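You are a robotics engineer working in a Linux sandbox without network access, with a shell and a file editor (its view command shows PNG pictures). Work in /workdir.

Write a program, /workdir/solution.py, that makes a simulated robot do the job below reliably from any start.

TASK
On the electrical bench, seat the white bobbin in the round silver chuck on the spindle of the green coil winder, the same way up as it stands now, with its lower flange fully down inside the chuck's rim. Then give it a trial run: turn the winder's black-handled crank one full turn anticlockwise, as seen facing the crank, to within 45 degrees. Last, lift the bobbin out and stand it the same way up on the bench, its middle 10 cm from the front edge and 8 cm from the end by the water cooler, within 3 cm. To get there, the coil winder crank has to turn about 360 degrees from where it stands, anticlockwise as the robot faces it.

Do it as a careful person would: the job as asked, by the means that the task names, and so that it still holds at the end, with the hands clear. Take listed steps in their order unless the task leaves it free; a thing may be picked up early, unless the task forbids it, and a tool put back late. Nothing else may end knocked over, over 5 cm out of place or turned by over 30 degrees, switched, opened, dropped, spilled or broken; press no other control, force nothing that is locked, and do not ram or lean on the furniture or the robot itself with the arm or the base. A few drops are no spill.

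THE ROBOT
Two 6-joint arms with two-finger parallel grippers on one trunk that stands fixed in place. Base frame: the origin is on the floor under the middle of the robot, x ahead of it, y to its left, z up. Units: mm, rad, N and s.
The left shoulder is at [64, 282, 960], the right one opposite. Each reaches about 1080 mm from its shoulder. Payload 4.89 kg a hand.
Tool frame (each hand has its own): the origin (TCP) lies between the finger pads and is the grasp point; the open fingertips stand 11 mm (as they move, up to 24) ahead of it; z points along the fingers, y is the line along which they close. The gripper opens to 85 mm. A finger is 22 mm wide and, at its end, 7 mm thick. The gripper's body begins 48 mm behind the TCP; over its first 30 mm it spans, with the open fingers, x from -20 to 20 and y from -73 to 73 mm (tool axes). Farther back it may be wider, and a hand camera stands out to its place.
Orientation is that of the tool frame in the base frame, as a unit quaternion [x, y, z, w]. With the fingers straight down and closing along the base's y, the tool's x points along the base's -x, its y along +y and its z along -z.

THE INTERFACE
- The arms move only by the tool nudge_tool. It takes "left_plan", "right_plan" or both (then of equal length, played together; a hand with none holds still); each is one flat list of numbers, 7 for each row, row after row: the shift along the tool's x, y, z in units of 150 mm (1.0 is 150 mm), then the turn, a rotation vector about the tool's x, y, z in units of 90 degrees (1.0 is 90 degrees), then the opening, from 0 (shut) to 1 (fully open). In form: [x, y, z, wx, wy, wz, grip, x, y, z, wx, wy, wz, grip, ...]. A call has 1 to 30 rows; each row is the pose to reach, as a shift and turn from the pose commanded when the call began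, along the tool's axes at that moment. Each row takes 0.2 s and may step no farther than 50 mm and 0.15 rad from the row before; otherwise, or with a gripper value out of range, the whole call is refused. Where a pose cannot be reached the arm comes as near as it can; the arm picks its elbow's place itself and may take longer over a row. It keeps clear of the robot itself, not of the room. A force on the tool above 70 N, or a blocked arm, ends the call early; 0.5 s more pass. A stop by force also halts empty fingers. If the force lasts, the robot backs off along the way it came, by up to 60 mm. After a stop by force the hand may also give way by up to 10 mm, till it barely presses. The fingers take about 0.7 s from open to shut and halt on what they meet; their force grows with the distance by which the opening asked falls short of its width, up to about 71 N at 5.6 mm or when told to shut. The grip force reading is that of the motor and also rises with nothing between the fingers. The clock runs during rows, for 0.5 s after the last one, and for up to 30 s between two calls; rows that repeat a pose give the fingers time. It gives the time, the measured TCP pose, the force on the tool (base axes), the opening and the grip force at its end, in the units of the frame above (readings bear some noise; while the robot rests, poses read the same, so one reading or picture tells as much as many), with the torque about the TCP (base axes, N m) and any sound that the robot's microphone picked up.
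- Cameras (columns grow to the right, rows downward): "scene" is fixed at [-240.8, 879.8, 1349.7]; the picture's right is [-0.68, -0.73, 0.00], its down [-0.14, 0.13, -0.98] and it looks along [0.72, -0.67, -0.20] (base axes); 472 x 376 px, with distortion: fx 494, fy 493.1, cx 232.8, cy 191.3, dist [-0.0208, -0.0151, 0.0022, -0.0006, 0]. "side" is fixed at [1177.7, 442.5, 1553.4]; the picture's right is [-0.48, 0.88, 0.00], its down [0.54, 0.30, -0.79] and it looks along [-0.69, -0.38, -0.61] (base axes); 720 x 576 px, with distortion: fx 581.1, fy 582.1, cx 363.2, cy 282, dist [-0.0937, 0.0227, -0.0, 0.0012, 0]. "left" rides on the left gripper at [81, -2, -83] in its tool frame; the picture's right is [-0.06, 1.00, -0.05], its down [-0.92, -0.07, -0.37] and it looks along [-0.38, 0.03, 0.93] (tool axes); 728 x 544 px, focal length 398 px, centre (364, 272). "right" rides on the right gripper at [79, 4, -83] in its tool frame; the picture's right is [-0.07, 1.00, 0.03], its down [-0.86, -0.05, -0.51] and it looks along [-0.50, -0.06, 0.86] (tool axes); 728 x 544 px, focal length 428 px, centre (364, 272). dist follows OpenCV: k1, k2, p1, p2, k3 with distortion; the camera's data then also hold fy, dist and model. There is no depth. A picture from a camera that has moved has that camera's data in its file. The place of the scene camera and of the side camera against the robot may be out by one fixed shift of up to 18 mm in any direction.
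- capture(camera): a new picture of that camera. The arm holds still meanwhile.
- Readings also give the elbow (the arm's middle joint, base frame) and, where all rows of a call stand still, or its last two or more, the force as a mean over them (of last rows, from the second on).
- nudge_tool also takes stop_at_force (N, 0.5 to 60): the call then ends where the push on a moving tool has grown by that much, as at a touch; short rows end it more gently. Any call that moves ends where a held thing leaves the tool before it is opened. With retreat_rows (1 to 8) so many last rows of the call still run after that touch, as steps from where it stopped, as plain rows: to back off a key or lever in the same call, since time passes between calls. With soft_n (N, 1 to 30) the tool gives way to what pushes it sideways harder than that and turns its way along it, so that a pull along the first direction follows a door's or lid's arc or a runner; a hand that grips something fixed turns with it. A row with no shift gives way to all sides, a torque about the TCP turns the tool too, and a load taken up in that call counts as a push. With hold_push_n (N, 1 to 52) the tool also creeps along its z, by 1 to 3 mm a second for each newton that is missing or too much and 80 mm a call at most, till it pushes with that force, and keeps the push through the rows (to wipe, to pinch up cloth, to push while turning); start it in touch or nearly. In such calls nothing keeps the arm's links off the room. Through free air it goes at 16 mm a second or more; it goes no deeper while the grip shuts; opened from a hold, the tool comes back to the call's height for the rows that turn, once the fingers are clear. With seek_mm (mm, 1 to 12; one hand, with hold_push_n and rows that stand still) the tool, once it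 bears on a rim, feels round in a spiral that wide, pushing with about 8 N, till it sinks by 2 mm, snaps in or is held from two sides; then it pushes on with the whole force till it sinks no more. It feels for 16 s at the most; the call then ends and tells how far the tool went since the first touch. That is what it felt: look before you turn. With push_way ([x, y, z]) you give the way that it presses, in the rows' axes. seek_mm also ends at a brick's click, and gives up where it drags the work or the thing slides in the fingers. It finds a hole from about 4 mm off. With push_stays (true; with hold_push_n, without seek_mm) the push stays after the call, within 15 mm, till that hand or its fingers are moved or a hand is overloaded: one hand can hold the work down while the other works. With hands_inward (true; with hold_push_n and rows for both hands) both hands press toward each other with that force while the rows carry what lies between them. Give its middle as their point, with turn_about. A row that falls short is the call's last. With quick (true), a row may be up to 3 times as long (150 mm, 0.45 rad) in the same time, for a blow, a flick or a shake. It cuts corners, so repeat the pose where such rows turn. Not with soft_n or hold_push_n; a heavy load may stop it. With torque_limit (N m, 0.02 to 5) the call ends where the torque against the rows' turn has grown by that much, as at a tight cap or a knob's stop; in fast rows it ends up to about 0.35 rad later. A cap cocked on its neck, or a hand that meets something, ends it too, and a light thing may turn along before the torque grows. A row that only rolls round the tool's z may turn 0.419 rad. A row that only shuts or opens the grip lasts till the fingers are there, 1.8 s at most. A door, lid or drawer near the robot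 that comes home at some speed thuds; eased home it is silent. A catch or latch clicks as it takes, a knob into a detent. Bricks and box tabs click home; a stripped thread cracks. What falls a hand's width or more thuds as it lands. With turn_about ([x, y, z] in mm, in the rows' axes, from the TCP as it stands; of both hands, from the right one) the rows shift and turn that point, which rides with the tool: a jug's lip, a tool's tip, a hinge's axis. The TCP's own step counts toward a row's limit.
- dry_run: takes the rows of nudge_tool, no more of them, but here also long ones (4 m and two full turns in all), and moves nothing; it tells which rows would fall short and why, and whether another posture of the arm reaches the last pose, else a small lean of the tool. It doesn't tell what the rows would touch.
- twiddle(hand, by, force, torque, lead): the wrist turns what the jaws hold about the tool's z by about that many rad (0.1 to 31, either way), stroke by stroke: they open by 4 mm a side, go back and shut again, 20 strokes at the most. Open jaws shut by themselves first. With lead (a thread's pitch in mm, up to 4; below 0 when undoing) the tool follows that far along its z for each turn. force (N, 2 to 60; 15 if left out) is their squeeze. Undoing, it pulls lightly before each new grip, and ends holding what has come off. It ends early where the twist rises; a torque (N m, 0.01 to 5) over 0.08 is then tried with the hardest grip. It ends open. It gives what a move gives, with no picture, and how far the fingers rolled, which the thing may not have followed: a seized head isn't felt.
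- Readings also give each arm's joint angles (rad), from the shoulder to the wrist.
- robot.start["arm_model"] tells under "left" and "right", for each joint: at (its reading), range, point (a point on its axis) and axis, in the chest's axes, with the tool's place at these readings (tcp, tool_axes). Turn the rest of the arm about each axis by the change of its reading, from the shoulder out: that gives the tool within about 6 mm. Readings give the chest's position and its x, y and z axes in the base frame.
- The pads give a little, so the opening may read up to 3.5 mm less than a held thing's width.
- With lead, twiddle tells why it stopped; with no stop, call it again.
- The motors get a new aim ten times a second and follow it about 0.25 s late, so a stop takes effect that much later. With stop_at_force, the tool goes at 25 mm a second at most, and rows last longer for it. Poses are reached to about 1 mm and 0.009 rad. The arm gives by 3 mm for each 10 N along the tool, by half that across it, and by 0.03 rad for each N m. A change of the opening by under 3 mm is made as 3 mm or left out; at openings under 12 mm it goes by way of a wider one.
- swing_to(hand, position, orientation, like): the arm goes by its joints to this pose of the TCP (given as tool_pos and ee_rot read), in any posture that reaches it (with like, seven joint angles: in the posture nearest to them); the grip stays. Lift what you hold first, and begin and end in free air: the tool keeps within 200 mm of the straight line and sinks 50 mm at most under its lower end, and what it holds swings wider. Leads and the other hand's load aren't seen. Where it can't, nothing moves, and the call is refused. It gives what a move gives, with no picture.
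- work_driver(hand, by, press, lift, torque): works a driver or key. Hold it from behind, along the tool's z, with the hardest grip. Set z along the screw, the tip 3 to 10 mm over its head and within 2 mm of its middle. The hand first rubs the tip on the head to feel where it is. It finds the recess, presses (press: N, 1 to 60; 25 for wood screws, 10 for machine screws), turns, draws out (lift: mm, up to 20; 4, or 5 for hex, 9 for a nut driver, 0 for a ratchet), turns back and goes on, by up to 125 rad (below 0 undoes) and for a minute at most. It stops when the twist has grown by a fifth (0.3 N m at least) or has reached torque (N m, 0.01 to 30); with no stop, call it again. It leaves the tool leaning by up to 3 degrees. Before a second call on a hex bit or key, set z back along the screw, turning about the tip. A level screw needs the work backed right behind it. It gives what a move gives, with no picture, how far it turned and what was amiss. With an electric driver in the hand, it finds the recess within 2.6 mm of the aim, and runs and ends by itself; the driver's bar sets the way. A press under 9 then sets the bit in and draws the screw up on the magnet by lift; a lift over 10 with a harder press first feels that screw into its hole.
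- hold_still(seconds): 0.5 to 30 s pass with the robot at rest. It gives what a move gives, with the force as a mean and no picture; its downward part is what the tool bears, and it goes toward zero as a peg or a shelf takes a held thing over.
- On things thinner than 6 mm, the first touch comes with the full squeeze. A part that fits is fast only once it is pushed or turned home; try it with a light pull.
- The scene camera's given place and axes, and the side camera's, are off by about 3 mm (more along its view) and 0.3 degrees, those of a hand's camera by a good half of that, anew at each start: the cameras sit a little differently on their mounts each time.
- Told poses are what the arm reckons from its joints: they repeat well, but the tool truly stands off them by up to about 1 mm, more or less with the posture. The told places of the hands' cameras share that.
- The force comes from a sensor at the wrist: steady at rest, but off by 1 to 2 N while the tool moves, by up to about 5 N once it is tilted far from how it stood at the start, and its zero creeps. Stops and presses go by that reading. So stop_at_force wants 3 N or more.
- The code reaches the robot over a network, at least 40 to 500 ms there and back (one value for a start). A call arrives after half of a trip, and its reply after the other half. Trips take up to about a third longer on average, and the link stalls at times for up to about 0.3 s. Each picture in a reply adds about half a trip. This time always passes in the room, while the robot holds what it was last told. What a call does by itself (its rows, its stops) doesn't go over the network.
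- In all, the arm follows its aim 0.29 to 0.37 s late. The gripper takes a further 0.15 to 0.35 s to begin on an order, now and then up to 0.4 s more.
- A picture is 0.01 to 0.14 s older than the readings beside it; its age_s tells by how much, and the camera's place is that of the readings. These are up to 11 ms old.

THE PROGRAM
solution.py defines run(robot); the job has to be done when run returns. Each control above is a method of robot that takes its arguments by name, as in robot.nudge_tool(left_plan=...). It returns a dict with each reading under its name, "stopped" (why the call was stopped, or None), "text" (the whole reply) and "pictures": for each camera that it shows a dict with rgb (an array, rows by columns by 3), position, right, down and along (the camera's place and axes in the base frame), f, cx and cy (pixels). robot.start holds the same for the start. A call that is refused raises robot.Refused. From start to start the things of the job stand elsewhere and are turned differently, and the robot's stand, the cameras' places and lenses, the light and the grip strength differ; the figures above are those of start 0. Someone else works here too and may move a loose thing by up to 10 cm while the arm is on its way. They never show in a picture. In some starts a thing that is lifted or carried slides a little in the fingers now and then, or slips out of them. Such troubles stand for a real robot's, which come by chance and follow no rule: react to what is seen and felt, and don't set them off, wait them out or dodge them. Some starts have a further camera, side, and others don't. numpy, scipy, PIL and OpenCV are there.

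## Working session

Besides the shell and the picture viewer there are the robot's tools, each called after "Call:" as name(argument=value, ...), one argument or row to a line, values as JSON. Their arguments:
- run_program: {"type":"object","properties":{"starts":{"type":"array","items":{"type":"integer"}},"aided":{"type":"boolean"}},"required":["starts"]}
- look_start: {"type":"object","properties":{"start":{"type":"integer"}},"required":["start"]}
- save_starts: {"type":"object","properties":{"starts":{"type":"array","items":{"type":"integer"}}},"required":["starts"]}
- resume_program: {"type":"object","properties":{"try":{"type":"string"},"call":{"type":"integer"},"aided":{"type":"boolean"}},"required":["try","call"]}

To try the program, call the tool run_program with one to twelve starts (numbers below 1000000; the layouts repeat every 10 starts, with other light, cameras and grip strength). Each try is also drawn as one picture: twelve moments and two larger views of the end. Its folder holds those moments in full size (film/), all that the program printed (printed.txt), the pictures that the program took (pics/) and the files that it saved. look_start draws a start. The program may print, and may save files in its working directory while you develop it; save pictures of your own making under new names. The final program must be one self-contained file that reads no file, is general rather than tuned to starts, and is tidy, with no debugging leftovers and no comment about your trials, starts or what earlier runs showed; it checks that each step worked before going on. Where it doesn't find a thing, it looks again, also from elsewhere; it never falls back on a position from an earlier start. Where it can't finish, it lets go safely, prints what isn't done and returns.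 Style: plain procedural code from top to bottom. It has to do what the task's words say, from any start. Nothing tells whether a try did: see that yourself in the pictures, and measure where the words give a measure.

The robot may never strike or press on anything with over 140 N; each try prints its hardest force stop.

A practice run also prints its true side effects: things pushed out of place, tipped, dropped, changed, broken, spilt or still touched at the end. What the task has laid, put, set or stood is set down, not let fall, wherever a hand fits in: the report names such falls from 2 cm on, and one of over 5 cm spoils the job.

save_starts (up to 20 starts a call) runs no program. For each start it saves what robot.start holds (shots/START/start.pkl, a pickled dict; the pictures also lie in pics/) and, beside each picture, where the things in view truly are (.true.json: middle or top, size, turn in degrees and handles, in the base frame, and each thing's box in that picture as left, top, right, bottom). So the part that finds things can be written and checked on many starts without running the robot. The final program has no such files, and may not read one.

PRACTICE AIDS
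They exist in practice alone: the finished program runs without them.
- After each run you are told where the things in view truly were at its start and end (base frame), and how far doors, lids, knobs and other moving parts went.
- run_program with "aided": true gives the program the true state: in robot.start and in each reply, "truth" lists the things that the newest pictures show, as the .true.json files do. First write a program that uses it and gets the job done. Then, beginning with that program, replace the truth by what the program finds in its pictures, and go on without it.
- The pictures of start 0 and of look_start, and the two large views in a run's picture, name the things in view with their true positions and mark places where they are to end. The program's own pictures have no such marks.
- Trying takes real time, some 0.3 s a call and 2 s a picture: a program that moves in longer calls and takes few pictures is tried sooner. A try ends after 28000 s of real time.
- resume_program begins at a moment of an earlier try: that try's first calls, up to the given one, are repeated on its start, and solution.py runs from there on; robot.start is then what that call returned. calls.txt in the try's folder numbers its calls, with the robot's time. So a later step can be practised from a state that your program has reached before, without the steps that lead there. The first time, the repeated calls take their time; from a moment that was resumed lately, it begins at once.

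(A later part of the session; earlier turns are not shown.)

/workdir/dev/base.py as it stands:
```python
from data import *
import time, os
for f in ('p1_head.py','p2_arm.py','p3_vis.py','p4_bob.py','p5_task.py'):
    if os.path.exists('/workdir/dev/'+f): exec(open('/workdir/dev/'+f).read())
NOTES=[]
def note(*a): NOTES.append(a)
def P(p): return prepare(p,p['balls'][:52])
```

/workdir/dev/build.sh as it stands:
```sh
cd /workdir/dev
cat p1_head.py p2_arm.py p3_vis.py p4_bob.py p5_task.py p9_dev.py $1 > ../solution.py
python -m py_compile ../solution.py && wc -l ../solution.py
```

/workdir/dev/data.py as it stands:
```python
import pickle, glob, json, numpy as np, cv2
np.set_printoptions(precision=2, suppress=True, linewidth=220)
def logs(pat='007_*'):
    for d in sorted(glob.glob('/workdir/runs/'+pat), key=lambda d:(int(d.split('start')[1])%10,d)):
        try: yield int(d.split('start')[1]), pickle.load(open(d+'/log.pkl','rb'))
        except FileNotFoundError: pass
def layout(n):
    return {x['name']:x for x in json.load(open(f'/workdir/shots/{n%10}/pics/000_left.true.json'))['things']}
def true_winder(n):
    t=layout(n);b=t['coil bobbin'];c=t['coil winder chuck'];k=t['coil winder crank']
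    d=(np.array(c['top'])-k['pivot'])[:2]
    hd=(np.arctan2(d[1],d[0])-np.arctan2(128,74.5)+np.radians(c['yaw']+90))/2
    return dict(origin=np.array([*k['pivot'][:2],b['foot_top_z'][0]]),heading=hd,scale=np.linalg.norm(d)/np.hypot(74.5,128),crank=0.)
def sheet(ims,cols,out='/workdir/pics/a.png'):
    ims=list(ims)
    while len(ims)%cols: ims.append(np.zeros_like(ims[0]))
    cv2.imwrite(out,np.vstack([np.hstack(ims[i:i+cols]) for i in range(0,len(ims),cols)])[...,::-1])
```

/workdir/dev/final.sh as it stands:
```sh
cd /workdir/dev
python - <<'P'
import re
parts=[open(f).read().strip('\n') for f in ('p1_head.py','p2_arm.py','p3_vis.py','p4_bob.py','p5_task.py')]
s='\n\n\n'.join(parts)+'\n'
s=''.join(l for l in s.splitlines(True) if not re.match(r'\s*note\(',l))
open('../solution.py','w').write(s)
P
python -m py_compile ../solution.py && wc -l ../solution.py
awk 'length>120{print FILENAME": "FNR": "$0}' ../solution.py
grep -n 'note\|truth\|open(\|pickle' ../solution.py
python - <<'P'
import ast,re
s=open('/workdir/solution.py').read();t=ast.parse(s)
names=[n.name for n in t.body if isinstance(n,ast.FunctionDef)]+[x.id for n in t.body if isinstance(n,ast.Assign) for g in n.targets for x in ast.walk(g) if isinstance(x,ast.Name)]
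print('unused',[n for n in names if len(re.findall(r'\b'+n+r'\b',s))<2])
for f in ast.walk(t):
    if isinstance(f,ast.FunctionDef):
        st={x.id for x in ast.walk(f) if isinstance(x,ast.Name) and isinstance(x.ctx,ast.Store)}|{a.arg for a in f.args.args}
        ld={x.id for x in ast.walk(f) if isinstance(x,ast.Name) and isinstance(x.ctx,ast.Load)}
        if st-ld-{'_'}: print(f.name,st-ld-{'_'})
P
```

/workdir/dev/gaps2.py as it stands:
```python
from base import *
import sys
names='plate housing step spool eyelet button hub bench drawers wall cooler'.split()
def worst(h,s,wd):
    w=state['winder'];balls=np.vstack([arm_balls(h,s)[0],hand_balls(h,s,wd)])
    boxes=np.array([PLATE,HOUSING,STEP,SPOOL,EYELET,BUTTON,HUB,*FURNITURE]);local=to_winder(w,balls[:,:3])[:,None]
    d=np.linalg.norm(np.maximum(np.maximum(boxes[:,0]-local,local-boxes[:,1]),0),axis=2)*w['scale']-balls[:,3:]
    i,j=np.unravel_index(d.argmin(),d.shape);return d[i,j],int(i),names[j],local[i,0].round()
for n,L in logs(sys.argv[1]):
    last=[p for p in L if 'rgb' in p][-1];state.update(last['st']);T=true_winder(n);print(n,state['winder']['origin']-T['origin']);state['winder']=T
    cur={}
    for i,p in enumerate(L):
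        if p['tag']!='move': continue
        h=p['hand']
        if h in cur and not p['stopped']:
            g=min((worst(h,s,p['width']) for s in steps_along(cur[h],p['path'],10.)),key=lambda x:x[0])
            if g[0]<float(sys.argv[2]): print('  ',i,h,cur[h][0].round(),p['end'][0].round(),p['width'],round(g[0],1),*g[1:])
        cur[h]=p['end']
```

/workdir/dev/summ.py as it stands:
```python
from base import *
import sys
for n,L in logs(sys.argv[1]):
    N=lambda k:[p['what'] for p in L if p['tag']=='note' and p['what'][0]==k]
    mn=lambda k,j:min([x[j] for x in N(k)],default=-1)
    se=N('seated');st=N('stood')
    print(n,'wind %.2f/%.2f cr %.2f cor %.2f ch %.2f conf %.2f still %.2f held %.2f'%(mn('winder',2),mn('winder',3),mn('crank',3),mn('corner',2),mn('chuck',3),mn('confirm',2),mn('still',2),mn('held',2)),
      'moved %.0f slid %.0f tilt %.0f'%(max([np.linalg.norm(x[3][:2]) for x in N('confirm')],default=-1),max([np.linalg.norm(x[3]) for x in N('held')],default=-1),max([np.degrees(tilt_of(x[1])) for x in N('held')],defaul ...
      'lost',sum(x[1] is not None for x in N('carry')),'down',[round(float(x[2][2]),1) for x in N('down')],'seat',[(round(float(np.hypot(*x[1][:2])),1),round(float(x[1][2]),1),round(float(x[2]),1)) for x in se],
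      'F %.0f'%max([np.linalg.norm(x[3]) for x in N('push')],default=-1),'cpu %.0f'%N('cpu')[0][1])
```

```bash
cd /workdir/dev && cp ../solution.py final_v2.py && sh build.sh && timeout 500 python t7.py '029_*' 2>&1 | tail -40
```

```text
1131 ../solution.py
2200 left [-60.  14.] [-48.  14.] min [117.  22.  48.] at [ 58. 244.  74.] 22 (8, 'step') 13 rows zmax 87 xmin 53 0.3s
2200 left [-36.  22.] [ 0. 22.] min [156.  15. 137.] at [-115.    3.   68.] 23 (9, 'step') 33 rows zmax 87 xmin -115 0.4s
2311 left [-0. 14.] [-48.  14.] min [80. 25. 91.] at [-21. 169.  78.] 25 (9, 'step') 13 rows zmax 91 xmin -87 0.3s
2311 left [-36.  22.] [12. 22.] min [121.  12. 141.] at [-100.   -4.   72.] 21 (9, 'step') 31 rows zmax 91 xmin -100 0.4s
4121 left [-0. 14.] [-48.  14.] min [80. 25. 89.] at [-21. 166.  78.] 25 (9, 'step') 13 rows zmax 91 xmin -86 0.3s
4121 left [-0. 22.] [-36.  22.] min [111.  22. 132.] at [ 23. 130. 129.] 22 (40, 'housing') 11 rows zmax 91 xmin -59 0.4s
4121 left [-36.  22.] [12. 22.] min [121.  11. 131.] at [-100.   -5.   72.] 22 (9, 'step') 31 rows zmax 91 xmin -100 0.4s
2422 left [-12.  14.] [-36.  14.] min [83. 26. 99.] at [ 73. 128. 126.] 26 (40, 'housing') 12 rows zmax 88 xmin -73 0.3s
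2422 left [-36.  22.] [ 0. 22.] min [113.  16. 134.] at [-115.   -7.   69.] 24 (9, 'step') 33 rows zmax 88 xmin -115 0.4s
2533 left [-48.  22.] [-48.  22.] min [48. 17. 95.] at [-22. 128.  77.] 17 (9, 'step') 19 rows zmax 92 xmin -155 0.4s
2533 left [-36.  30.] [ 0. 30.] min [ 66.  20. 119.] at [-100.   -7.   71.] 21 (9, 'step') 29 rows zmax 92 xmin -100 0.3s
2644 left [-36.   6.] [-48.   6.] min [92. 18. 75.] at [-20. 127.  77.] 18 (9, 'step') 23 rows zmax 91 xmin -100 0.4s
2755 left [-0. 22.] [-36.  22.] min [79. 24. 37.] at [-20. 128.  74.] 24 (9, 'step') 24 rows zmax 88 xmin -100 0.4s
2755 left [-36.  30.] [-0. 30.] min [ 84.  15. 111.] at [-100.   -1.   68.] 23 (9, 'step') 30 rows zmax 88 xmin -100 0.4s
8565 left [-36.  22.] [-36.  22.] min [78. 22. 39.] at [-21. 128.  73.] 22 (9, 'step') 24 rows zmax 88 xmin -100 0.4s
8565 left [-36.  30.] [-12.  30.] min [ 96.  13. 111.] at [-100.  -27.   67.] 22 (9, 'step') 30 rows zmax 88 xmin -115 0.4s
2866 left [-48.  14.] [-48.  14.] min [ 84.  17. 111.] at [-20. 128.  77.] 17 (9, 'step') 18 rows zmax 91 xmin -132 0.3s
2866 left [-36.  30.] [ 0. 30.] min [117.  19. 114.] at [-100.   -4.   71.] 21 (9, 'step') 31 rows zmax 91 xmin -100 0.4s
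2977 left [-48.   6.] [-48.   6.] min [124.  27.  46.] at [ 74. 129. 129.] 27 (40, 'housing') 13 rows zmax 90 xmin -10 0.4s
2977 left [-48.  14.] [12. 14.] min [153.  17. 131.] at [-130.    2.   71.] 19 (9, 'step') 33 rows zmax 90 xmin -130 0.4s
2088 left [-36.  14.] [-36.  14.] min [70. 22. 53.] at [-20. 128.  76.] 22 (9, 'step') 22 rows zmax 88 xmin -151 0.3s
2088 left [-36.  22.] [ 0. 22.] min [105.  16. 134.] at [-115.   -2.   70.] 25 (9, 'step') 32 rows zmax 88 xmin -115 0.4s
2199 left [-36.  22.] [-36.  22.] min [ 53.  21. 133.] at [-20. 129.  76.] 21 (9, 'step') 20 rows zmax 89 xmin -162 0.4s
2199 left [-36.  30.] [ 0. 30.] min [ 66.  15. 117.] at [-99. -20.  70.] 23 (9, 'step') 29 rows zmax 89 xmin -115 0.4s
```

Call:
run_program(
  starts=[2644,4121],
  aided=true,
)

```text
start 2644: the program ran to its end; ended at 220 s after 103 calls; force stops 0; side effects: none; picture: runs/030_start2644/film.png
truly, at the start (base frame, mm): coil bobbin middle [682.0, 184.0, 829.0], turned 106.0 degrees; coil winder chuck top [828.0, 101.0, 855.0], turned -89.0 degrees; coil winder crank middle [738.0, -16.0, 918.0], turned to -0.0 degrees (shut 0.0, open 360.0); cartridge fuse middle [709.0, 308.0, 844.0], turned -125.0 degrees; cartridge fuse middle [709.0, 390.0, 844.0], turned -89.0 degrees; cartridge fuse middle [708.0, 443.0, 844.0], turned -89.0 degrees; cartridge fuse middle [708.0, 495.0, 844.0], turned -89.0 degrees; coil winder zero button middle [810.0, -15.0, 945.0], slid to -0.0 (shut 0.0, open 4.0); fuse tester test button middle [851.0, 450.0, 852.0], slid to -0.0 (shut 0.0, open 4.0); coil winder spindle middle [828.0, 101.0, 853.0], turned to -0.0 degrees (shut 0.0, open 360.0); coil winder supply spool middle [905.0, 130.0, 853.0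], turned to 0.0 degrees (shut 0.0, open 360.0); electrical bench pliers drawer middle [702.0, 388.0, 682.0], slid to 59.9 (shut 0.0, open 313.0)
truly, at the end (base frame, mm): coil bobbin middle [693.0, -109.0, 829.0], turned 156.0 degrees; coil winder chuck top [828.0, 101.0, 855.0], turned -89.0 degrees; coil winder crank middle [738.0, -15.0, 918.0], turned to 361.4 degrees (shut 0.0, open 360.0)
truly, parts that move: coil winder crank turns from 0 (shut) to 360 (open) degrees: -0 at the start, -0 to 361.4 on the way, 361.4 at the end; coil winder zero button slides from 0 (shut) to 4 (open) mm: -0 at the start, -0 to -0 on the way, -0 at the end; fuse tester test button slides from 0 (shut) to 4 (open) mm: -0 at the start, -0 to -0 on the way, -0 at the end; coil winder spindle turns from 0 (shut) to 360 (open) degrees: -0 at the start, -0 to 1445.7 on the way, 1445.7 at the end; coil winder supply spool turns from 0 (shut) to 360 (open) degrees: 0 at the start, 0 to 677.8 on the way, 677.8 at the end; electrical bench pliers drawer slides from 0 (shut) to 313 (open) mm: 59.9 at the start, 59.9 to 59.9 on the way, 59.9 at the end; electrical bench bobbins drawer slides from 0 (shut) to 313 (open) mm: 0 at the start, 0 to 0 on the way, 0 at the end

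start 4121: the program ran to its end; ended at 248 s after 123 calls; force stops 0; side effects: none; picture: runs/030_start4121/film.png
truly, at the start (base frame, mm): coil bobbin middle [723.0, 106.0, 830.0], turned 111.0 degrees; coil winder chuck top [762.0, -44.0, 855.0], turned -142.0 degrees; coil winder crank middle [616.0, -42.0, 917.0], turned to -0.0 degrees (shut 0.0, open 360.0); coil winder zero button middle [661.0, -99.0, 943.0], slid to -0.0 (shut 0.0, open 4.0); coil winder spindle middle [762.0, -44.0, 852.0], turned to -0.0 degrees (shut 0.0, open 360.0)
truly, at the end (base frame, mm): coil bobbin middle [510.0, -67.0, 830.0], turned 152.0 degrees; coil winder chuck top [762.0, -44.0, 855.0], turned -142.0 degrees; coil winder crank middle [614.0, -44.0, 917.0], turned to 354.7 degrees (shut 0.0, open 360.0)
truly, parts that move: coil winder crank turns from 0 (shut) to 360 (open) degrees: -0 at the start, -0.1 to 354.7 on the way, 354.7 at the end; coil winder zero button slides from 0 (shut) to 4 (open) mm: -0 at the start, -0 to -0 on the way, -0 at the end; coil winder spindle turns from 0 (shut) to 360 (open) degrees: -0 at the start, -0.5 to 1418.9 on the way, 1418.8 at the end; coil winder supply spool turns from 0 (shut) to 360 (open) degrees: 0 at the start, 0 to 642.9 on the way, 642.9 at the end; fuse tester test button slides from 0 (shut) to 4 (open) mm: -0 at the start, -0 to -0 on the way, -0 at the end; electrical bench pliers drawer slides from 0 (shut) to 309 (open) mm: 48.2 at the start, 48.2 to 48.2 on the way, 48.2 at the end
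```

```bash
cd /workdir/dev && cat show.py | head -40; python summ.py '030_*'; head -c 6000 ../runs/030_start4121/printed.txt
```

```text
from data import *
import sys
def fmt(x):
    if isinstance(x,dict): return 'foot %s tilt %s D %.1f H %.1f'%(x['foot'].round(1),np.degrees(x['axis'][:2]).round(1),2*x['radius'],x['height'])
    if isinstance(x,(float,np.floating)): return '%.2f'%x
    if isinstance(x,(list,tuple,np.ndarray)): return str(np.round(np.array(x,float),2 if np.abs(x).max()<=1 else 1))
    return str(x)[:70]
only=sys.argv[2].split(',') if len(sys.argv)>2 else None
for n,L in logs(sys.argv[1]):
    print('==',n)
    for i,p in enumerate(L):
        if p['tag']=='note' and (not only or p['what'][0] in only): print(i,round(p['clock']),*map(fmt,p['what']))
        if only and 'move' in only and p['tag']=='move': print(i,round(p['clock']),'move',p['hand'],p['end'][0],(p['end'][0]-p['path'][-1][0]).round(1),p['force'],p['width'],p['stopped'])
        if only and 'pic' in only and 'rgb' in p: print(i,round(p['clock']),'pic',p['tag'],p['hand'],p['truth'].get('coil bobbin',{}).get('centre'),p['truth'].get('coil bobbin',{}).get('tilt'))
4121 wind 0.69/0.82 cr 1.00 cor 0.71 ch 0.93 conf 0.97 still 0.90 held 0.99 moved 7 slid 27 tilt 1 lost 1 down [2.1, 2.5] seat [(0.7, 1.6, 0.5)] F 18 cpu 7
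2644 wind 0.76/0.82 cr 1.00 cor 1.00 ch 0.93 conf 0.98 still 0.80 held 0.98 moved 3 slid 3 tilt 1 lost 0 down [1.3, 1.9] seat [(0.5, 1.5, 0.5)] F 23 cpu 7
```

View /workdir/runs/030_start4121/film.png

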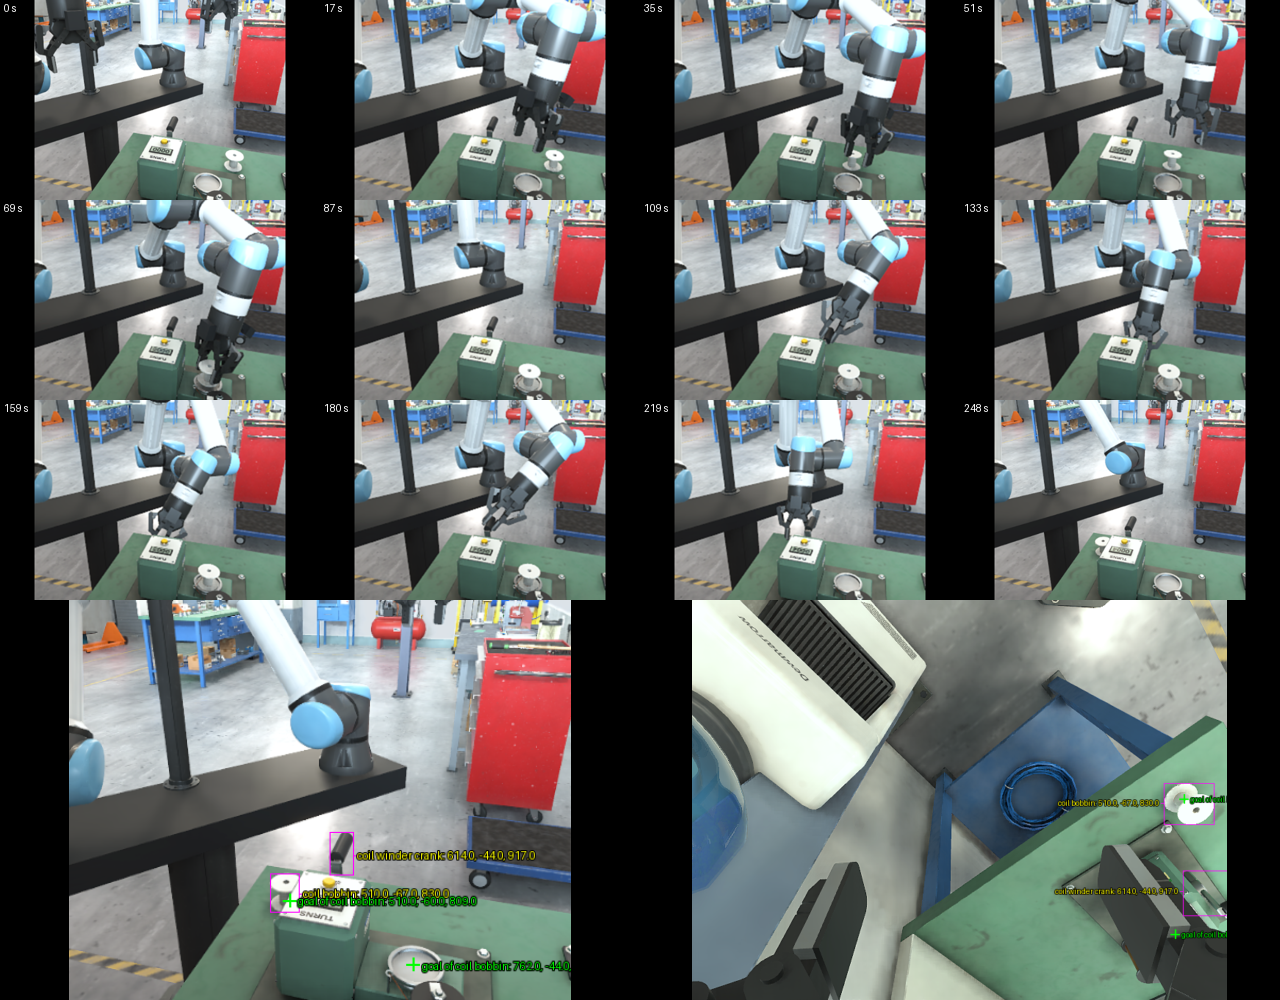

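```bash
cd /workdir/dev && sh final.sh && cmp ../solution.py final_v2.py && echo same
```

```text
1091 ../solution.py
unused ['run']
same
```

Call:
run_program(
  starts=[31040,42151,53262,64373,75484,86595,97606,108717,219828,330939,441043,552157],
)

```text
start 31040: the program ran to its end; ended at 204 s after 103 calls; force stops 0; side effects: none; picture: runs/031_start31040/film.png
truly, at the start (base frame, mm): coil bobbin middle [783.0, 302.0, 929.0], turned -149.0 degrees; coil winder chuck top [814.0, 151.0, 958.0], turned -86.0 degrees; coil winder crank middle [720.0, 16.0, 1028.0], turned to -0.0 degrees (shut 0.0, open 360.0); cartridge fuse middle [683.0, 373.0, 944.0], turned -60.0 degrees; cartridge fuse middle [663.0, 467.0, 944.0], turned -86.0 degrees; cartridge fuse middle [659.0, 522.0, 944.0], turned -86.0 degrees; cartridge fuse middle [655.0, 577.0, 944.0], turned -86.0 degrees; coil winder zero button middle [801.0, 22.0, 1058.0], slid to -0.0 (shut 0.0, open 4.0); coil winder spindle middle [814.0, 151.0, 956.0], turned to -0.0 degrees (shut 0.0, open 360.0)
truly, at the end (base frame, mm): coil bobbin middle [661.0, -104.0, 929.0], turned -115.0 degrees; coil winder chuck top [814.0, 151.0, 958.0], turned -86.0 degrees; coil winder crank middle [721.0, 14.0, 1028.0], turned to 356.6 degrees (shut 0.0, open 360.0)
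truly, parts that move: coil winder crank turns from 0 (shut) to 360 (open) degrees: -0 at the start, -0.2 to 356.6 on the way, 356.6 at the end; coil winder zero button slides from 0 (shut) to 4 (open) mm: -0 at the start, -0 to -0 on the way, -0 at the end; coil winder spindle turns from 0 (shut) to 360 (open) degrees: -0 at the start, -0.7 to 1426.4 on the way, 1426.4 at the end; coil winder supply spool turns from 0 (shut) to 360 (open) degrees: 0 at the start, 0 to 647.1 on the way, 647.1 at the end; fuse tester test button slides from 0 (shut) to 4 (open) mm: -0 at the start, -0 to -0 on the way, -0 at the end; electrical bench pliers drawer slides from 0 (shut) to 348 (open) mm: 0 at the start, 0 to 0 on the way, 0 at the end; electrical bench bobbins drawer slides from 0 (shut) to 348 (open) mm: 0 at the start, 0 to 0 on the way, 0 at the end

start 42151: the program ran to its end; ended at 208 s after 105 calls; force stops 0; side effects: none; picture: runs/031_start42151/film.png
truly, at the start (base frame, mm): coil bobbin middle [723.0, 106.0, 830.0], turned 111.0 degrees; coil winder chuck top [762.0, -44.0, 855.0], turned -142.0 degrees; coil winder crank middle [616.0, -42.0, 917.0], turned to -0.0 degrees (shut 0.0, open 360.0); coil winder zero button middle [661.0, -99.0, 943.0], slid to -0.0 (shut 0.0, open 4.0)
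truly, at the end (base frame, mm): coil bobbin middle [519.0, -63.0, 830.0], turned 87.0 degrees; coil winder chuck top [762.0, -44.0, 855.0], turned -142.0 degrees; coil winder crank middle [614.0, -44.0, 917.0], turned to 354.0 degrees (shut 0.0, open 360.0)
truly, parts that move: coil winder crank turns from 0 (shut) to 360 (open) degrees: -0 at the start, -0 to 354 on the way, 354 at the end; coil winder zero button slides from 0 (shut) to 4 (open) mm: -0 at the start, -0 to -0 on the way, -0 at the end; coil winder spindle turns from 0 (shut) to 360 (open) degrees: -0 at the start, -0 to 1416.1 on the way, 1416.1 at the end; coil winder supply spool turns from 0 (shut) to 360 (open) degrees: 0 at the start, 0 to 619.6 on the way, 619.6 at the end; fuse tester test button slides from 0 (shut) to 4 (open) mm: -0 at the start, -0 to -0 on the way, -0 at the end; electrical bench pliers drawer slides from 0 (shut) to 309 (open) mm: 48.2 at the start, 48.2 to 48.2 on the way, 48.2 at the end

start 53262: the program ran to its end; ended at 233 s after 117 calls; force stops 0; side effects: none; picture: runs/031_start53262/film.png
truly, at the start (base frame, mm): coil bobbin middle [691.0, 143.0, 918.0], turned 74.0 degrees; coil winder chuck top [837.0, 83.0, 946.0], turned -89.0 degrees; coil winder crank middle [740.0, -45.0, 1014.0], turned to -0.0 degrees (shut 0.0, open 360.0); cartridge fuse middle [694.0, 298.0, 932.0], turned -64.0 degrees; coil winder zero button middle [819.0, -43.0, 1043.0], slid to -0.0 (shut 0.0, open 4.0)
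truly, at the end (base frame, mm): coil bobbin middle [678.0, -154.0, 918.0], turned 52.0 degrees; coil winder chuck top [837.0, 83.0, 946.0], turned -89.0 degrees; coil winder crank middle [740.0, -46.0, 1014.0], turned to 358.4 degrees (shut 0.0, open 360.0)
truly, parts that move: coil winder crank turns from 0 (shut) to 360 (open) degrees: -0 at the start, -0.2 to 358.4 on the way, 358.4 at the end; coil winder zero button slides from 0 (shut) to 4 (open) mm: -0 at the start, -0 to -0 on the way, -0 at the end; coil winder spindle turns from 0 (shut) to 360 (open) degrees: -0 at the start, -0.8 to 1433.7 on the way, 1433.7 at the end; coil winder supply spool turns from 0 (shut) to 360 (open) degrees: 0 at the start, 0 to 576 on the way, 576 at the end; electrical bench pliers drawer slides from 0 (shut) to 340 (open) mm: 0 at the start, 0 to 0 on the way, 0 at the end; electrical bench bobbins drawer slides from 0 (shut) to 340 (open) mm: 0 at the start, 0 to 0 on the way, 0 at the end

start 64373: the program ran to its end; ended at 230 s after 103 calls; force stops 0; side effects: none; picture: runs/031_start64373/film.png
truly, at the start (base frame, mm): coil bobbin middle [746.0, 114.0, 806.0], turned 136.0 degrees; coil winder chuck top [950.0, 101.0, 832.0], turned -84.0 degrees; coil winder crank middle [873.0, -19.0, 893.0], turned to -0.0 degrees (shut 0.0, open 360.0); cartridge fuse middle [815.0, 323.0, 821.0], turned -84.0 degrees
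truly, at the end (base frame, mm): coil bobbin middle [834.0, -109.0, 806.0], turned 162.0 degrees; coil winder chuck top [950.0, 101.0, 832.0], turned -84.0 degrees; coil winder crank middle [873.0, -20.0, 893.0], turned to 358.0 degrees (shut 0.0, open 360.0)
truly, parts that move: coil winder crank turns from 0 (shut) to 360 (open) degrees: -0 at the start, -1.4 to 358 on the way, 358 at the end; coil winder spindle turns from 0 (shut) to 360 (open) degrees: -0 at the start, -5.5 to 1432 on the way, 1432 at the end; coil winder supply spool turns from 0 (shut) to 360 (open) degrees: 0 at the start, 0 to 523.4 on the way, 523.4 at the end; coil winder zero button slides from 0 (shut) to 4 (open) mm: -0 at the start, -0 to -0 on the way, -0 at the end; fuse tester test button slides from 0 (shut) to 4 (open) mm: -0 at the start, -0 to -0 on the way, -0 at the end; electrical bench pliers drawer slides from 0 (shut) to 303 (open) mm: 48.1 at the start, 48.1 to 48.1 on the way, 48.1 at the end; electrical bench bobbins drawer slides from 0 (shut) to 303 (open) mm: 0 at the start, 0 to 0 on the way, 0 at the end

start 75484: the program ran to its end; ended at 218 s after 103 calls; force stops 0; side effects: none; picture: runs/031_start75484/film.png
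truly, at the start (base frame, mm): coil bobbin middle [682.0, 184.0, 829.0], turned 106.0 degrees; coil winder chuck top [828.0, 101.0, 855.0], turned -89.0 degrees; coil winder crank middle [738.0, -16.0, 918.0], turned to -0.0 degrees (shut 0.0, open 360.0); cartridge fuse middle [709.0, 308.0, 844.0], turned -125.0 degrees; coil winder zero button middle [810.0, -15.0, 945.0], slid to -0.0 (shut 0.0, open 4.0); cartridge fuse middle [709.0, 390.0, 844.0], turned -89.0 degrees; cartridge fuse middle [708.0, 443.0, 844.0], turned -89.0 degrees
truly, at the end (base frame, mm): coil bobbin middle [686.0, -113.0, 829.0], turned 147.0 degrees; coil winder chuck top [828.0, 101.0, 855.0], turned -89.0 degrees; coil winder crank middle [738.0, -17.0, 918.0], turned to 359.1 degrees (shut 0.0, open 360.0)
truly, parts that move: coil winder crank turns from 0 (shut) to 360 (open) degrees: -0 at the start, -0.6 to 359.1 on the way, 359.1 at the end; coil winder zero button slides from 0 (shut) to 4 (open) mm: -0 at the start, -0 to -0 on the way, -0 at the end; coil winder spindle turns from 0 (shut) to 360 (open) degrees: -0 at the start, -2.5 to 1436.3 on the way, 1436.3 at the end; coil winder supply spool turns from 0 (shut) to 360 (open) degrees: 0 at the start, 0 to 588.3 on the way, 588.3 at the end; fuse tester test button slides from 0 (shut) to 4 (open) mm: -0 at the start, -0 to -0 on the way, -0 at the end; electrical bench pliers drawer slides from 0 (shut) to 313 (open) mm: 59.9 at the start, 59.9 to 59.9 on the way, 59.9 at the end; electrical bench bobbins drawer slides from 0 (shut) to 313 (open) mm: 0 at the start, 0 to 0 on the way, 0 at the end

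start 86595: the program ran to its end; ended at 230 s after 103 calls; force stops 0; side effects: none; picture: runs/031_start86595/film.png
truly, at the start (base frame, mm): coil bobbin middle [663.0, 110.0, 914.0], turned 94.0 degrees; coil winder chuck top [818.0, -51.0, 943.0], turned -95.0 degrees; coil winder crank middle [707.0, -168.0, 1011.0], turned to -0.0 degrees (shut 0.0, open 360.0); coil winder zero button middle [786.0, -174.0, 1040.0], slid to -0.0 (shut 0.0, open 4.0); cartridge fuse middle [714.0, 222.0, 929.0], turned -95.0 degrees; cartridge fuse middle [719.0, 277.0, 929.0], turned -95.0 degrees; cartridge fuse middle [723.0, 332.0, 929.0], turned -95.0 degrees
truly, at the end (base frame, mm): coil bobbin middle [636.0, -272.0, 914.0], turned 137.0 degrees; coil winder chuck top [818.0, -51.0, 943.0], turned -95.0 degrees; coil winder crank middle [707.0, -168.0, 1011.0], turned to 359.2 degrees (shut 0.0, open 360.0)
truly, parts that move: coil winder crank turns from 0 (shut) to 360 (open) degrees: -0 at the start, -0.2 to 359.2 on the way, 359.2 at the end; coil winder zero button slides from 0 (shut) to 4 (open) mm: -0 at the start, -0 to -0 on the way, -0 at the end; coil winder spindle turns from 0 (shut) to 360 (open) degrees: -0 at the start, -0.9 to 1437 on the way, 1436.9 at the end; coil winder supply spool turns from 0 (shut) to 360 (open) degrees: 0 at the start, 0 to 713.4 on the way, 712.2 at the end; fuse tester test button slides from 0 (shut) to 4 (open) mm: -0 at the start, -0 to -0 on the way, -0 at the end; electrical bench pliers drawer slides from 0 (shut) to 341 (open) mm: 0 at the start, 0 to 0 on the way, 0 at the end; electrical bench bobbins drawer slides from 0 (shut) to 341 (open) mm: 0 at the start, 0 to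 0 on the way, 0 at the end

start 97606: the program ran to its end; ended at 275 s after 118 calls; force stops 0; side effects: none; picture: runs/031_start97606/film.png
truly, at the start (base frame, mm): coil bobbin middle [652.0, 62.0, 846.0], turned 10.0 degrees; coil winder chuck top [839.0, 33.0, 872.0], turned -89.0 degrees; coil winder crank middle [750.0, -85.0, 935.0], turned to -0.0 degrees (shut 0.0, open 360.0); cartridge fuse middle [722.0, 230.0, 859.0], turned -115.0 degrees; cartridge fuse middle [716.0, 321.0, 859.0], turned -89.0 degrees; coil winder zero button middle [823.0, -83.0, 961.0], slid to -0.0 (shut 0.0, open 4.0); cartridge fuse middle [715.0, 372.0, 859.0], turned -89.0 degrees; cartridge fuse middle [714.0, 424.0, 859.0], turned -89.0 degrees; coil winder spindle middle [839.0, 33.0, 870.0], turned to -0.0 degrees (shut 0.0, open 360.0); coil winder supply spool middle [915.0, 64.0, 869.0], turned to 0.0 degrees (shut 0.0, open 360.0)
truly, at the end (base frame, mm): coil bobbin middle [703.0, -178.0, 846.0], turned 22.0 degrees; coil winder chuck top [839.0, 33.0, 872.0], turned -89.0 degrees; coil winder crank middle [750.0, -83.0, 935.0], turned to 362.5 degrees (shut 0.0, open 360.0)
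truly, parts that move: coil winder crank turns from 0 (shut) to 360 (open) degrees: -0 at the start, -0 to 362.5 on the way, 362.5 at the end; coil winder zero button slides from 0 (shut) to 4 (open) mm: -0 at the start, -0 to -0 on the way, -0 at the end; coil winder spindle turns from 0 (shut) to 360 (open) degrees: -0 at the start, -0 to 1450.1 on the way, 1450.1 at the end; coil winder supply spool turns from 0 (shut) to 360 (open) degrees: 0 at the start, 0 to 705.3 on the way, 705.3 at the end; fuse tester test button slides from 0 (shut) to 4 (open) mm: -0 at the start, -0 to -0 on the way, -0 at the end; electrical bench pliers drawer slides from 0 (shut) to 313 (open) mm: 0 at the start, 0 to 0 on the way, 0 at the end; electrical bench bobbins drawer slides from 0 (shut) to 313 (open) mm: 0 at the start, 0 to 0 on the way, 0 at the end

start 108717: the program ran to its end; ended at 226 s after 103 calls; force stops 0; side effects: none; picture: runs/031_start108717/film.png
truly, at the start (base frame, mm): coil bobbin middle [721.0, 265.0, 847.0], turned 128.0 degrees; coil winder chuck top [807.0, 141.0, 872.0], turned -86.0 degrees; coil winder crank middle [722.0, 19.0, 935.0], turned to -0.0 degrees (shut 0.0, open 360.0); cartridge fuse middle [659.0, 349.0, 861.0], turned -67.0 degrees; cartridge fuse middle [672.0, 426.0, 861.0], turned -86.0 degrees; cartridge fuse middle [669.0, 478.0, 861.0], turned -86.0 degrees; cartridge fuse middle [665.0, 529.0, 861.0], turned -86.0 degrees; coil winder zero button middle [795.0, 24.0, 962.0], slid to -0.0 (shut 0.0, open 4.0); fuse tester test button middle [812.0, 493.0, 869.0], slid to -0.0 (shut 0.0, open 4.0); coil winder spindle middle [807.0, 141.0, 870.0], turned to -0.0 degrees (shut 0.0, open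 360.0)
truly, at the end (base frame, mm): coil bobbin middle [683.0, -79.0, 847.0], turned -128.0 degrees; coil winder chuck top [807.0, 141.0, 872.0], turned -86.0 degrees; coil winder crank middle [722.0, 20.0, 935.0], turned to 362.0 degrees (shut 0.0, open 360.0)
truly, parts that move: coil winder crank turns from 0 (shut) to 360 (open) degrees: -0 at the start, -0 to 362 on the way, 362 at the end; coil winder zero button slides from 0 (shut) to 4 (open) mm: -0 at the start, -0 to -0 on the way, -0 at the end; fuse tester test button slides from 0 (shut) to 4 (open) mm: -0 at the start, -0 to -0 on the way, -0 at the end; coil winder spindle turns from 0 (shut) to 360 (open) degrees: -0 at the start, -0 to 1447.9 on the way, 1447.9 at the end; coil winder supply spool turns from 0 (shut) to 360 (open) degrees: 0 at the start, 0 to 211.5 on the way, 211.5 at the end; electrical bench pliers drawer slides from 0 (shut) to 315 (open) mm: 60.2 at the start, 60.2 to 60.2 on the way, 60.2 at the end; electrical bench bobbins drawer slides from 0 (shut) to 315 (open) mm: 0 at the start, 0 to 0 on the way, 0 at the end

start 219828: the program ran to its end; ended at 209 s after 103 calls; force stops 0; side effects: none; picture: runs/031_start219828/film.png
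truly, at the start (base frame, mm): coil bobbin middle [613.0, 185.0, 923.0], turned -139.0 degrees; coil winder chuck top [829.0, 36.0, 951.0], turned -92.0 degrees; coil winder crank middle [723.0, -86.0, 1020.0], turned to -0.0 degrees (shut 0.0, open 360.0); coil winder zero button middle [803.0, -89.0, 1049.0], slid to -0.0 (shut 0.0, open 4.0)
truly, at the end (base frame, mm): coil bobbin middle [665.0, -190.0, 923.0], turned -113.0 degrees; coil winder chuck top [829.0, 36.0, 951.0], turned -92.0 degrees; coil winder crank middle [723.0, -87.0, 1020.0], turned to 358.3 degrees (shut 0.0, open 360.0)
truly, parts that move: coil winder crank turns from 0 (shut) to 360 (open) degrees: -0 at the start, -1.1 to 358.3 on the way, 358.3 at the end; coil winder zero button slides from 0 (shut) to 4 (open) mm: -0 at the start, -0 to -0 on the way, -0 at the end; coil winder spindle turns from 0 (shut) to 360 (open) degrees: -0 at the start, -4.4 to 1433.1 on the way, 1433.1 at the end; coil winder supply spool turns from 0 (shut) to 360 (open) degrees: 0 at the start, 0 to 653.1 on the way, 652.7 at the end; fuse tester test button slides from 0 (shut) to 4 (open) mm: -0 at the start, -0 to -0 on the way, -0 at the end; electrical bench pliers drawer slides from 0 (shut) to 343 (open) mm: 30.6 at the start, 30.6 to 30.6 on the way, 30.6 at the end; electrical bench bobbins drawer slides from 0 (shut) to 343 (open) mm: 62.5 at the start, 62.5 to 62.5 on the way, 62.5 at the end

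start 330939: the program ran to its end; ended at 208 s after 103 calls; force stops 0; side effects: none; picture: runs/031_start330939/film.png
truly, at the start (base frame, mm): coil bobbin middle [605.0, -104.0, 906.0], turned -122.0 degrees; coil winder chuck top [840.0, -70.0, 934.0], turned -96.0 degrees; coil winder crank middle [729.0, -183.0, 1001.0], turned to -0.0 degrees (shut 0.0, open 360.0); coil winder zero button middle [806.0, -191.0, 1030.0], slid to -0.0 (shut 0.0, open 4.0)
truly, at the end (base frame, mm): coil bobbin middle [657.0, -283.0, 906.0], turned -88.0 degrees; coil winder chuck top [840.0, -70.0, 934.0], turned -96.0 degrees; coil winder crank middle [729.0, -183.0, 1001.0], turned to 359.3 degrees (shut 0.0, open 360.0)
truly, parts that move: coil winder crank turns from 0 (shut) to 360 (open) degrees: -0 at the start, -0.3 to 359.3 on the way, 359.3 at the end; coil winder zero button slides from 0 (shut) to 4 (open) mm: -0 at the start, -0 to -0 on the way, -0 at the end; coil winder spindle turns from 0 (shut) to 360 (open) degrees: -0 at the start, -1.2 to 1437.2 on the way, 1437.2 at the end; coil winder supply spool turns from 0 (shut) to 360 (open) degrees: 0 at the start, 0 to 199.8 on the way, 199.8 at the end; fuse tester test button slides from 0 (shut) to 4 (open) mm: -0 at the start, -0 to -0 on the way, -0 at the end; electrical bench pliers drawer slides from 0 (shut) to 336 (open) mm: 0 at the start, 0 to 0 on the way, 0 at the end

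start 441043: the program ran to its end; ended at 212 s after 106 calls; force stops 0; side effects: none; picture: runs/031_start441043/film.png
truly, at the start (base frame, mm): coil bobbin middle [746.0, 114.0, 806.0], turned 136.0 degrees; coil winder chuck top [950.0, 101.0, 832.0], turned -84.0 degrees; coil winder crank middle [873.0, -19.0, 893.0], turned to -0.0 degrees (shut 0.0, open 360.0)
truly, at the end (base frame, mm): coil bobbin middle [836.0, -113.0, 806.0], turned 160.0 degrees; coil winder chuck top [950.0, 101.0, 832.0], turned -84.0 degrees; coil winder crank middle [873.0, -20.0, 893.0], turned to 356.7 degrees (shut 0.0, open 360.0)
truly, parts that move: coil winder crank turns from 0 (shut) to 360 (open) degrees: -0 at the start, -0 to 356.7 on the way, 356.7 at the end; coil winder spindle turns from 0 (shut) to 360 (open) degrees: -0 at the start, -0 to 1426.9 on the way, 1426.9 at the end; coil winder supply spool turns from 0 (shut) to 360 (open) degrees: 0 at the start, 0 to 606.7 on the way, 606.7 at the end; coil winder zero button slides from 0 (shut) to 4 (open) mm: -0 at the start, -0 to -0 on the way, -0 at the end; fuse tester test button slides from 0 (shut) to 4 (open) mm: -0 at the start, -0 to -0 on the way, -0 at the end; electrical bench pliers drawer slides from 0 (shut) to 303 (open) mm: 48.1 at the start, 48.1 to 48.1 on the way, 48.1 at the end; electrical bench bobbins drawer slides from 0 (shut) to 303 (open) mm: 0 at the start, 0 to 0 on the way, 0 at the end

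start 552157: the program ran to its end; ended at 222 s after 104 calls; force stops 0; side effects: none; picture: runs/031_start552157/film.png
truly, at the start (base frame, mm): coil bobbin middle [721.0, 265.0, 847.0], turned 128.0 degrees; coil winder chuck top [807.0, 141.0, 872.0], turned -86.0 degrees; coil winder crank middle [722.0, 19.0, 935.0], turned to -0.0 degrees (shut 0.0, open 360.0); cartridge fuse middle [659.0, 349.0, 861.0], turned -67.0 degrees; cartridge fuse middle [672.0, 426.0, 861.0], turned -86.0 degrees; cartridge fuse middle [669.0, 478.0, 861.0], turned -86.0 degrees; cartridge fuse middle [665.0, 529.0, 861.0], turned -86.0 degrees; coil winder zero button middle [795.0, 24.0, 962.0], slid to -0.0 (shut 0.0, open 4.0); fuse tester test button middle [812.0, 493.0, 869.0], slid to -0.0 (shut 0.0, open 4.0); coil winder spindle middle [807.0, 141.0, 870.0], turned to -0.0 degrees (shut 0.0, open 360.0); electrical bench pliers drawer middle [665.0, 423.0, 698.0], slid to 60.2 (shut 0.0, open 315.0); coil winder supply spool middle [882.0, 175.0, 869.0], turned to 0.0 degrees (shut 0.0, open 360.0)
truly, at the end (base frame, mm): coil bobbin middle [675.0, -76.0, 847.0], turned -149.0 degrees; coil winder chuck top [807.0, 141.0, 872.0], turned -86.0 degrees; coil winder crank middle [722.0, 19.0, 935.0], turned to 360.1 degrees (shut 0.0, open 360.0)
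truly, parts that move: coil winder crank turns from 0 (shut) to 360 (open) degrees: -0 at the start, -0.2 to 360.1 on the way, 360.1 at the end; coil winder zero button slides from 0 (shut) to 4 (open) mm: -0 at the start, -0 to -0 on the way, -0 at the end; fuse tester test button slides from 0 (shut) to 4 (open) mm: -0 at the start, -0 to -0 on the way, -0 at the end; coil winder spindle turns from 0 (shut) to 360 (open) degrees: -0 at the start, -0.6 to 1440.4 on the way, 1440.4 at the end; electrical bench pliers drawer slides from 0 (shut) to 315 (open) mm: 60.2 at the start, 60.2 to 60.2 on the way, 60.2 at the end; coil winder supply spool turns from 0 (shut) to 360 (open) degrees: 0 at the start, 0 to 0.5 on the way, 0.5 at the end; electrical bench bobbins drawer slides from 0 (shut) to 315 (open) mm: 0 at the start, 0 to 0 on the way, 0 at the end
```

```bash
cd /workdir/runs && for d in 031_*; do echo $d $(wc -c < $d/printed.txt) $(ls $d/pics/*.png | wc -l); done; ls 031_start31040 031_start31040/film 031_start31040/pics | head -120; sed -n 1,60p 031_start53262/calls.txt | cut -c1-170
```

```text
031_start108717 0 31
031_start219828 0 31
031_start31040 0 31
031_start330939 0 31
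031_start42151 0 31
031_start441043 0 31
031_start53262 0 36
031_start552157 0 31
031_start64373 0 31
031_start75484 0 31
031_start86595 0 31
031_start97606 0 36
031_start31040:
calls.txt
film
film.png
pics
printed.txt
solution.py

031_start31040/film:
00_0s.png
01_17s.png
02_28s.png
03_45s.png
04_56s.png
05_76s.png
06_92s.png
07_117s.png
08_133s.png
09_157s.png
10_179s.png
11_204s.png

031_start31040/pics:
000_left.json
000_left.png
000_right.json
000_right.png
000_scene.json
000_scene.png
000_side.json
000_side.png
004_left.json
004_left.png
005_right.json
005_right.png
009_left.json
009_left.png
012_left.json
012_left.png
014_left.json
014_left.png
017_left.json
017_left.png
019_left.json
019_left.png
021_left.json
021_left.png
024_left.json
024_left.png
028_left.json
028_left.png
030_left.json
030_left.png
037_left.json
037_left.png
039_left.json
039_left.png
043_left.json
043_left.png
044_right.json
044_right.png
096_left.json
096_left.png
097_right.json
097_right.png
101_left.json
101_left.png
103_left.json
103_left.png
105_left.json
105_left.png
108_left.json
108_left.png
113_left.json
113_left.png
115_left.json
115_left.png
121_left.json
121_left.png
123_left.json
123_left.png
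127_left.json
127_left.png
128_right.json
128_right.png
1 2.6 s nudge_tool
2 5.2 s nudge_tool
3 5.3 s capture
4 5.5 s capture
5 10.8 s nudge_tool
6 14.7 s nudge_tool
7 14.8 s capture
8 16.5 s nudge_tool
9 16.6 s capture
10 18.5 s nudge_tool
11 18.8 s capture
12 21.6 s nudge_tool
13 21.8 s capture
14 23.4 s nudge_tool
15 23.6 s capture
16 25.5 s nudge_tool
17 25.6 s capture
18 28.3 s nudge_tool
19 28.5 s capture
20 30.8 s nudge_tool
21 34.6 s nudge_tool
22 34.8 s capture
23 36.6 s nudge_tool
24 36.8 s capture
25 39.8 s nudge_tool
26 42.0 s nudge_tool
27 44.2 s nudge_tool
28 45.6 s nudge_tool
29 45.8 s capture
30 47.5 s nudge_tool
31 47.6 s capture
32 51.5 s nudge_tool
33 54.4 s nudge_tool
34 54.5 s capture
35 54.7 s capture
36 58.0 s nudge_tool
37 61.2 s nudge_tool
38 64.0 s nudge_tool
39 69.0 s nudge_tool
40 71.4 s nudge_tool
41 73.8 s nudge_tool
42 76.2 s nudge_tool
43 78.6 s nudge_tool
44 80.0 s nudge_tool
45 82.2 s nudge_tool
46 87.2 s nudge_tool
47 89.6 s nudge_tool
48 92.0 s nudge_tool
49 94.4 s nudge_tool
50 95.8 s nudge_tool
51 98.0 s nudge_tool
52 103.0 s nudge_tool
53 105.2 s nudge_tool
54 107.6 s nudge_tool
55 110.0 s nudge_tool
56 111.4 s nudge_tool
57 113.6 s nudge_tool
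58 118.6 s nudge_tool
59 121.0 s nudge_tool
60 123.4 s nudge_tool
```

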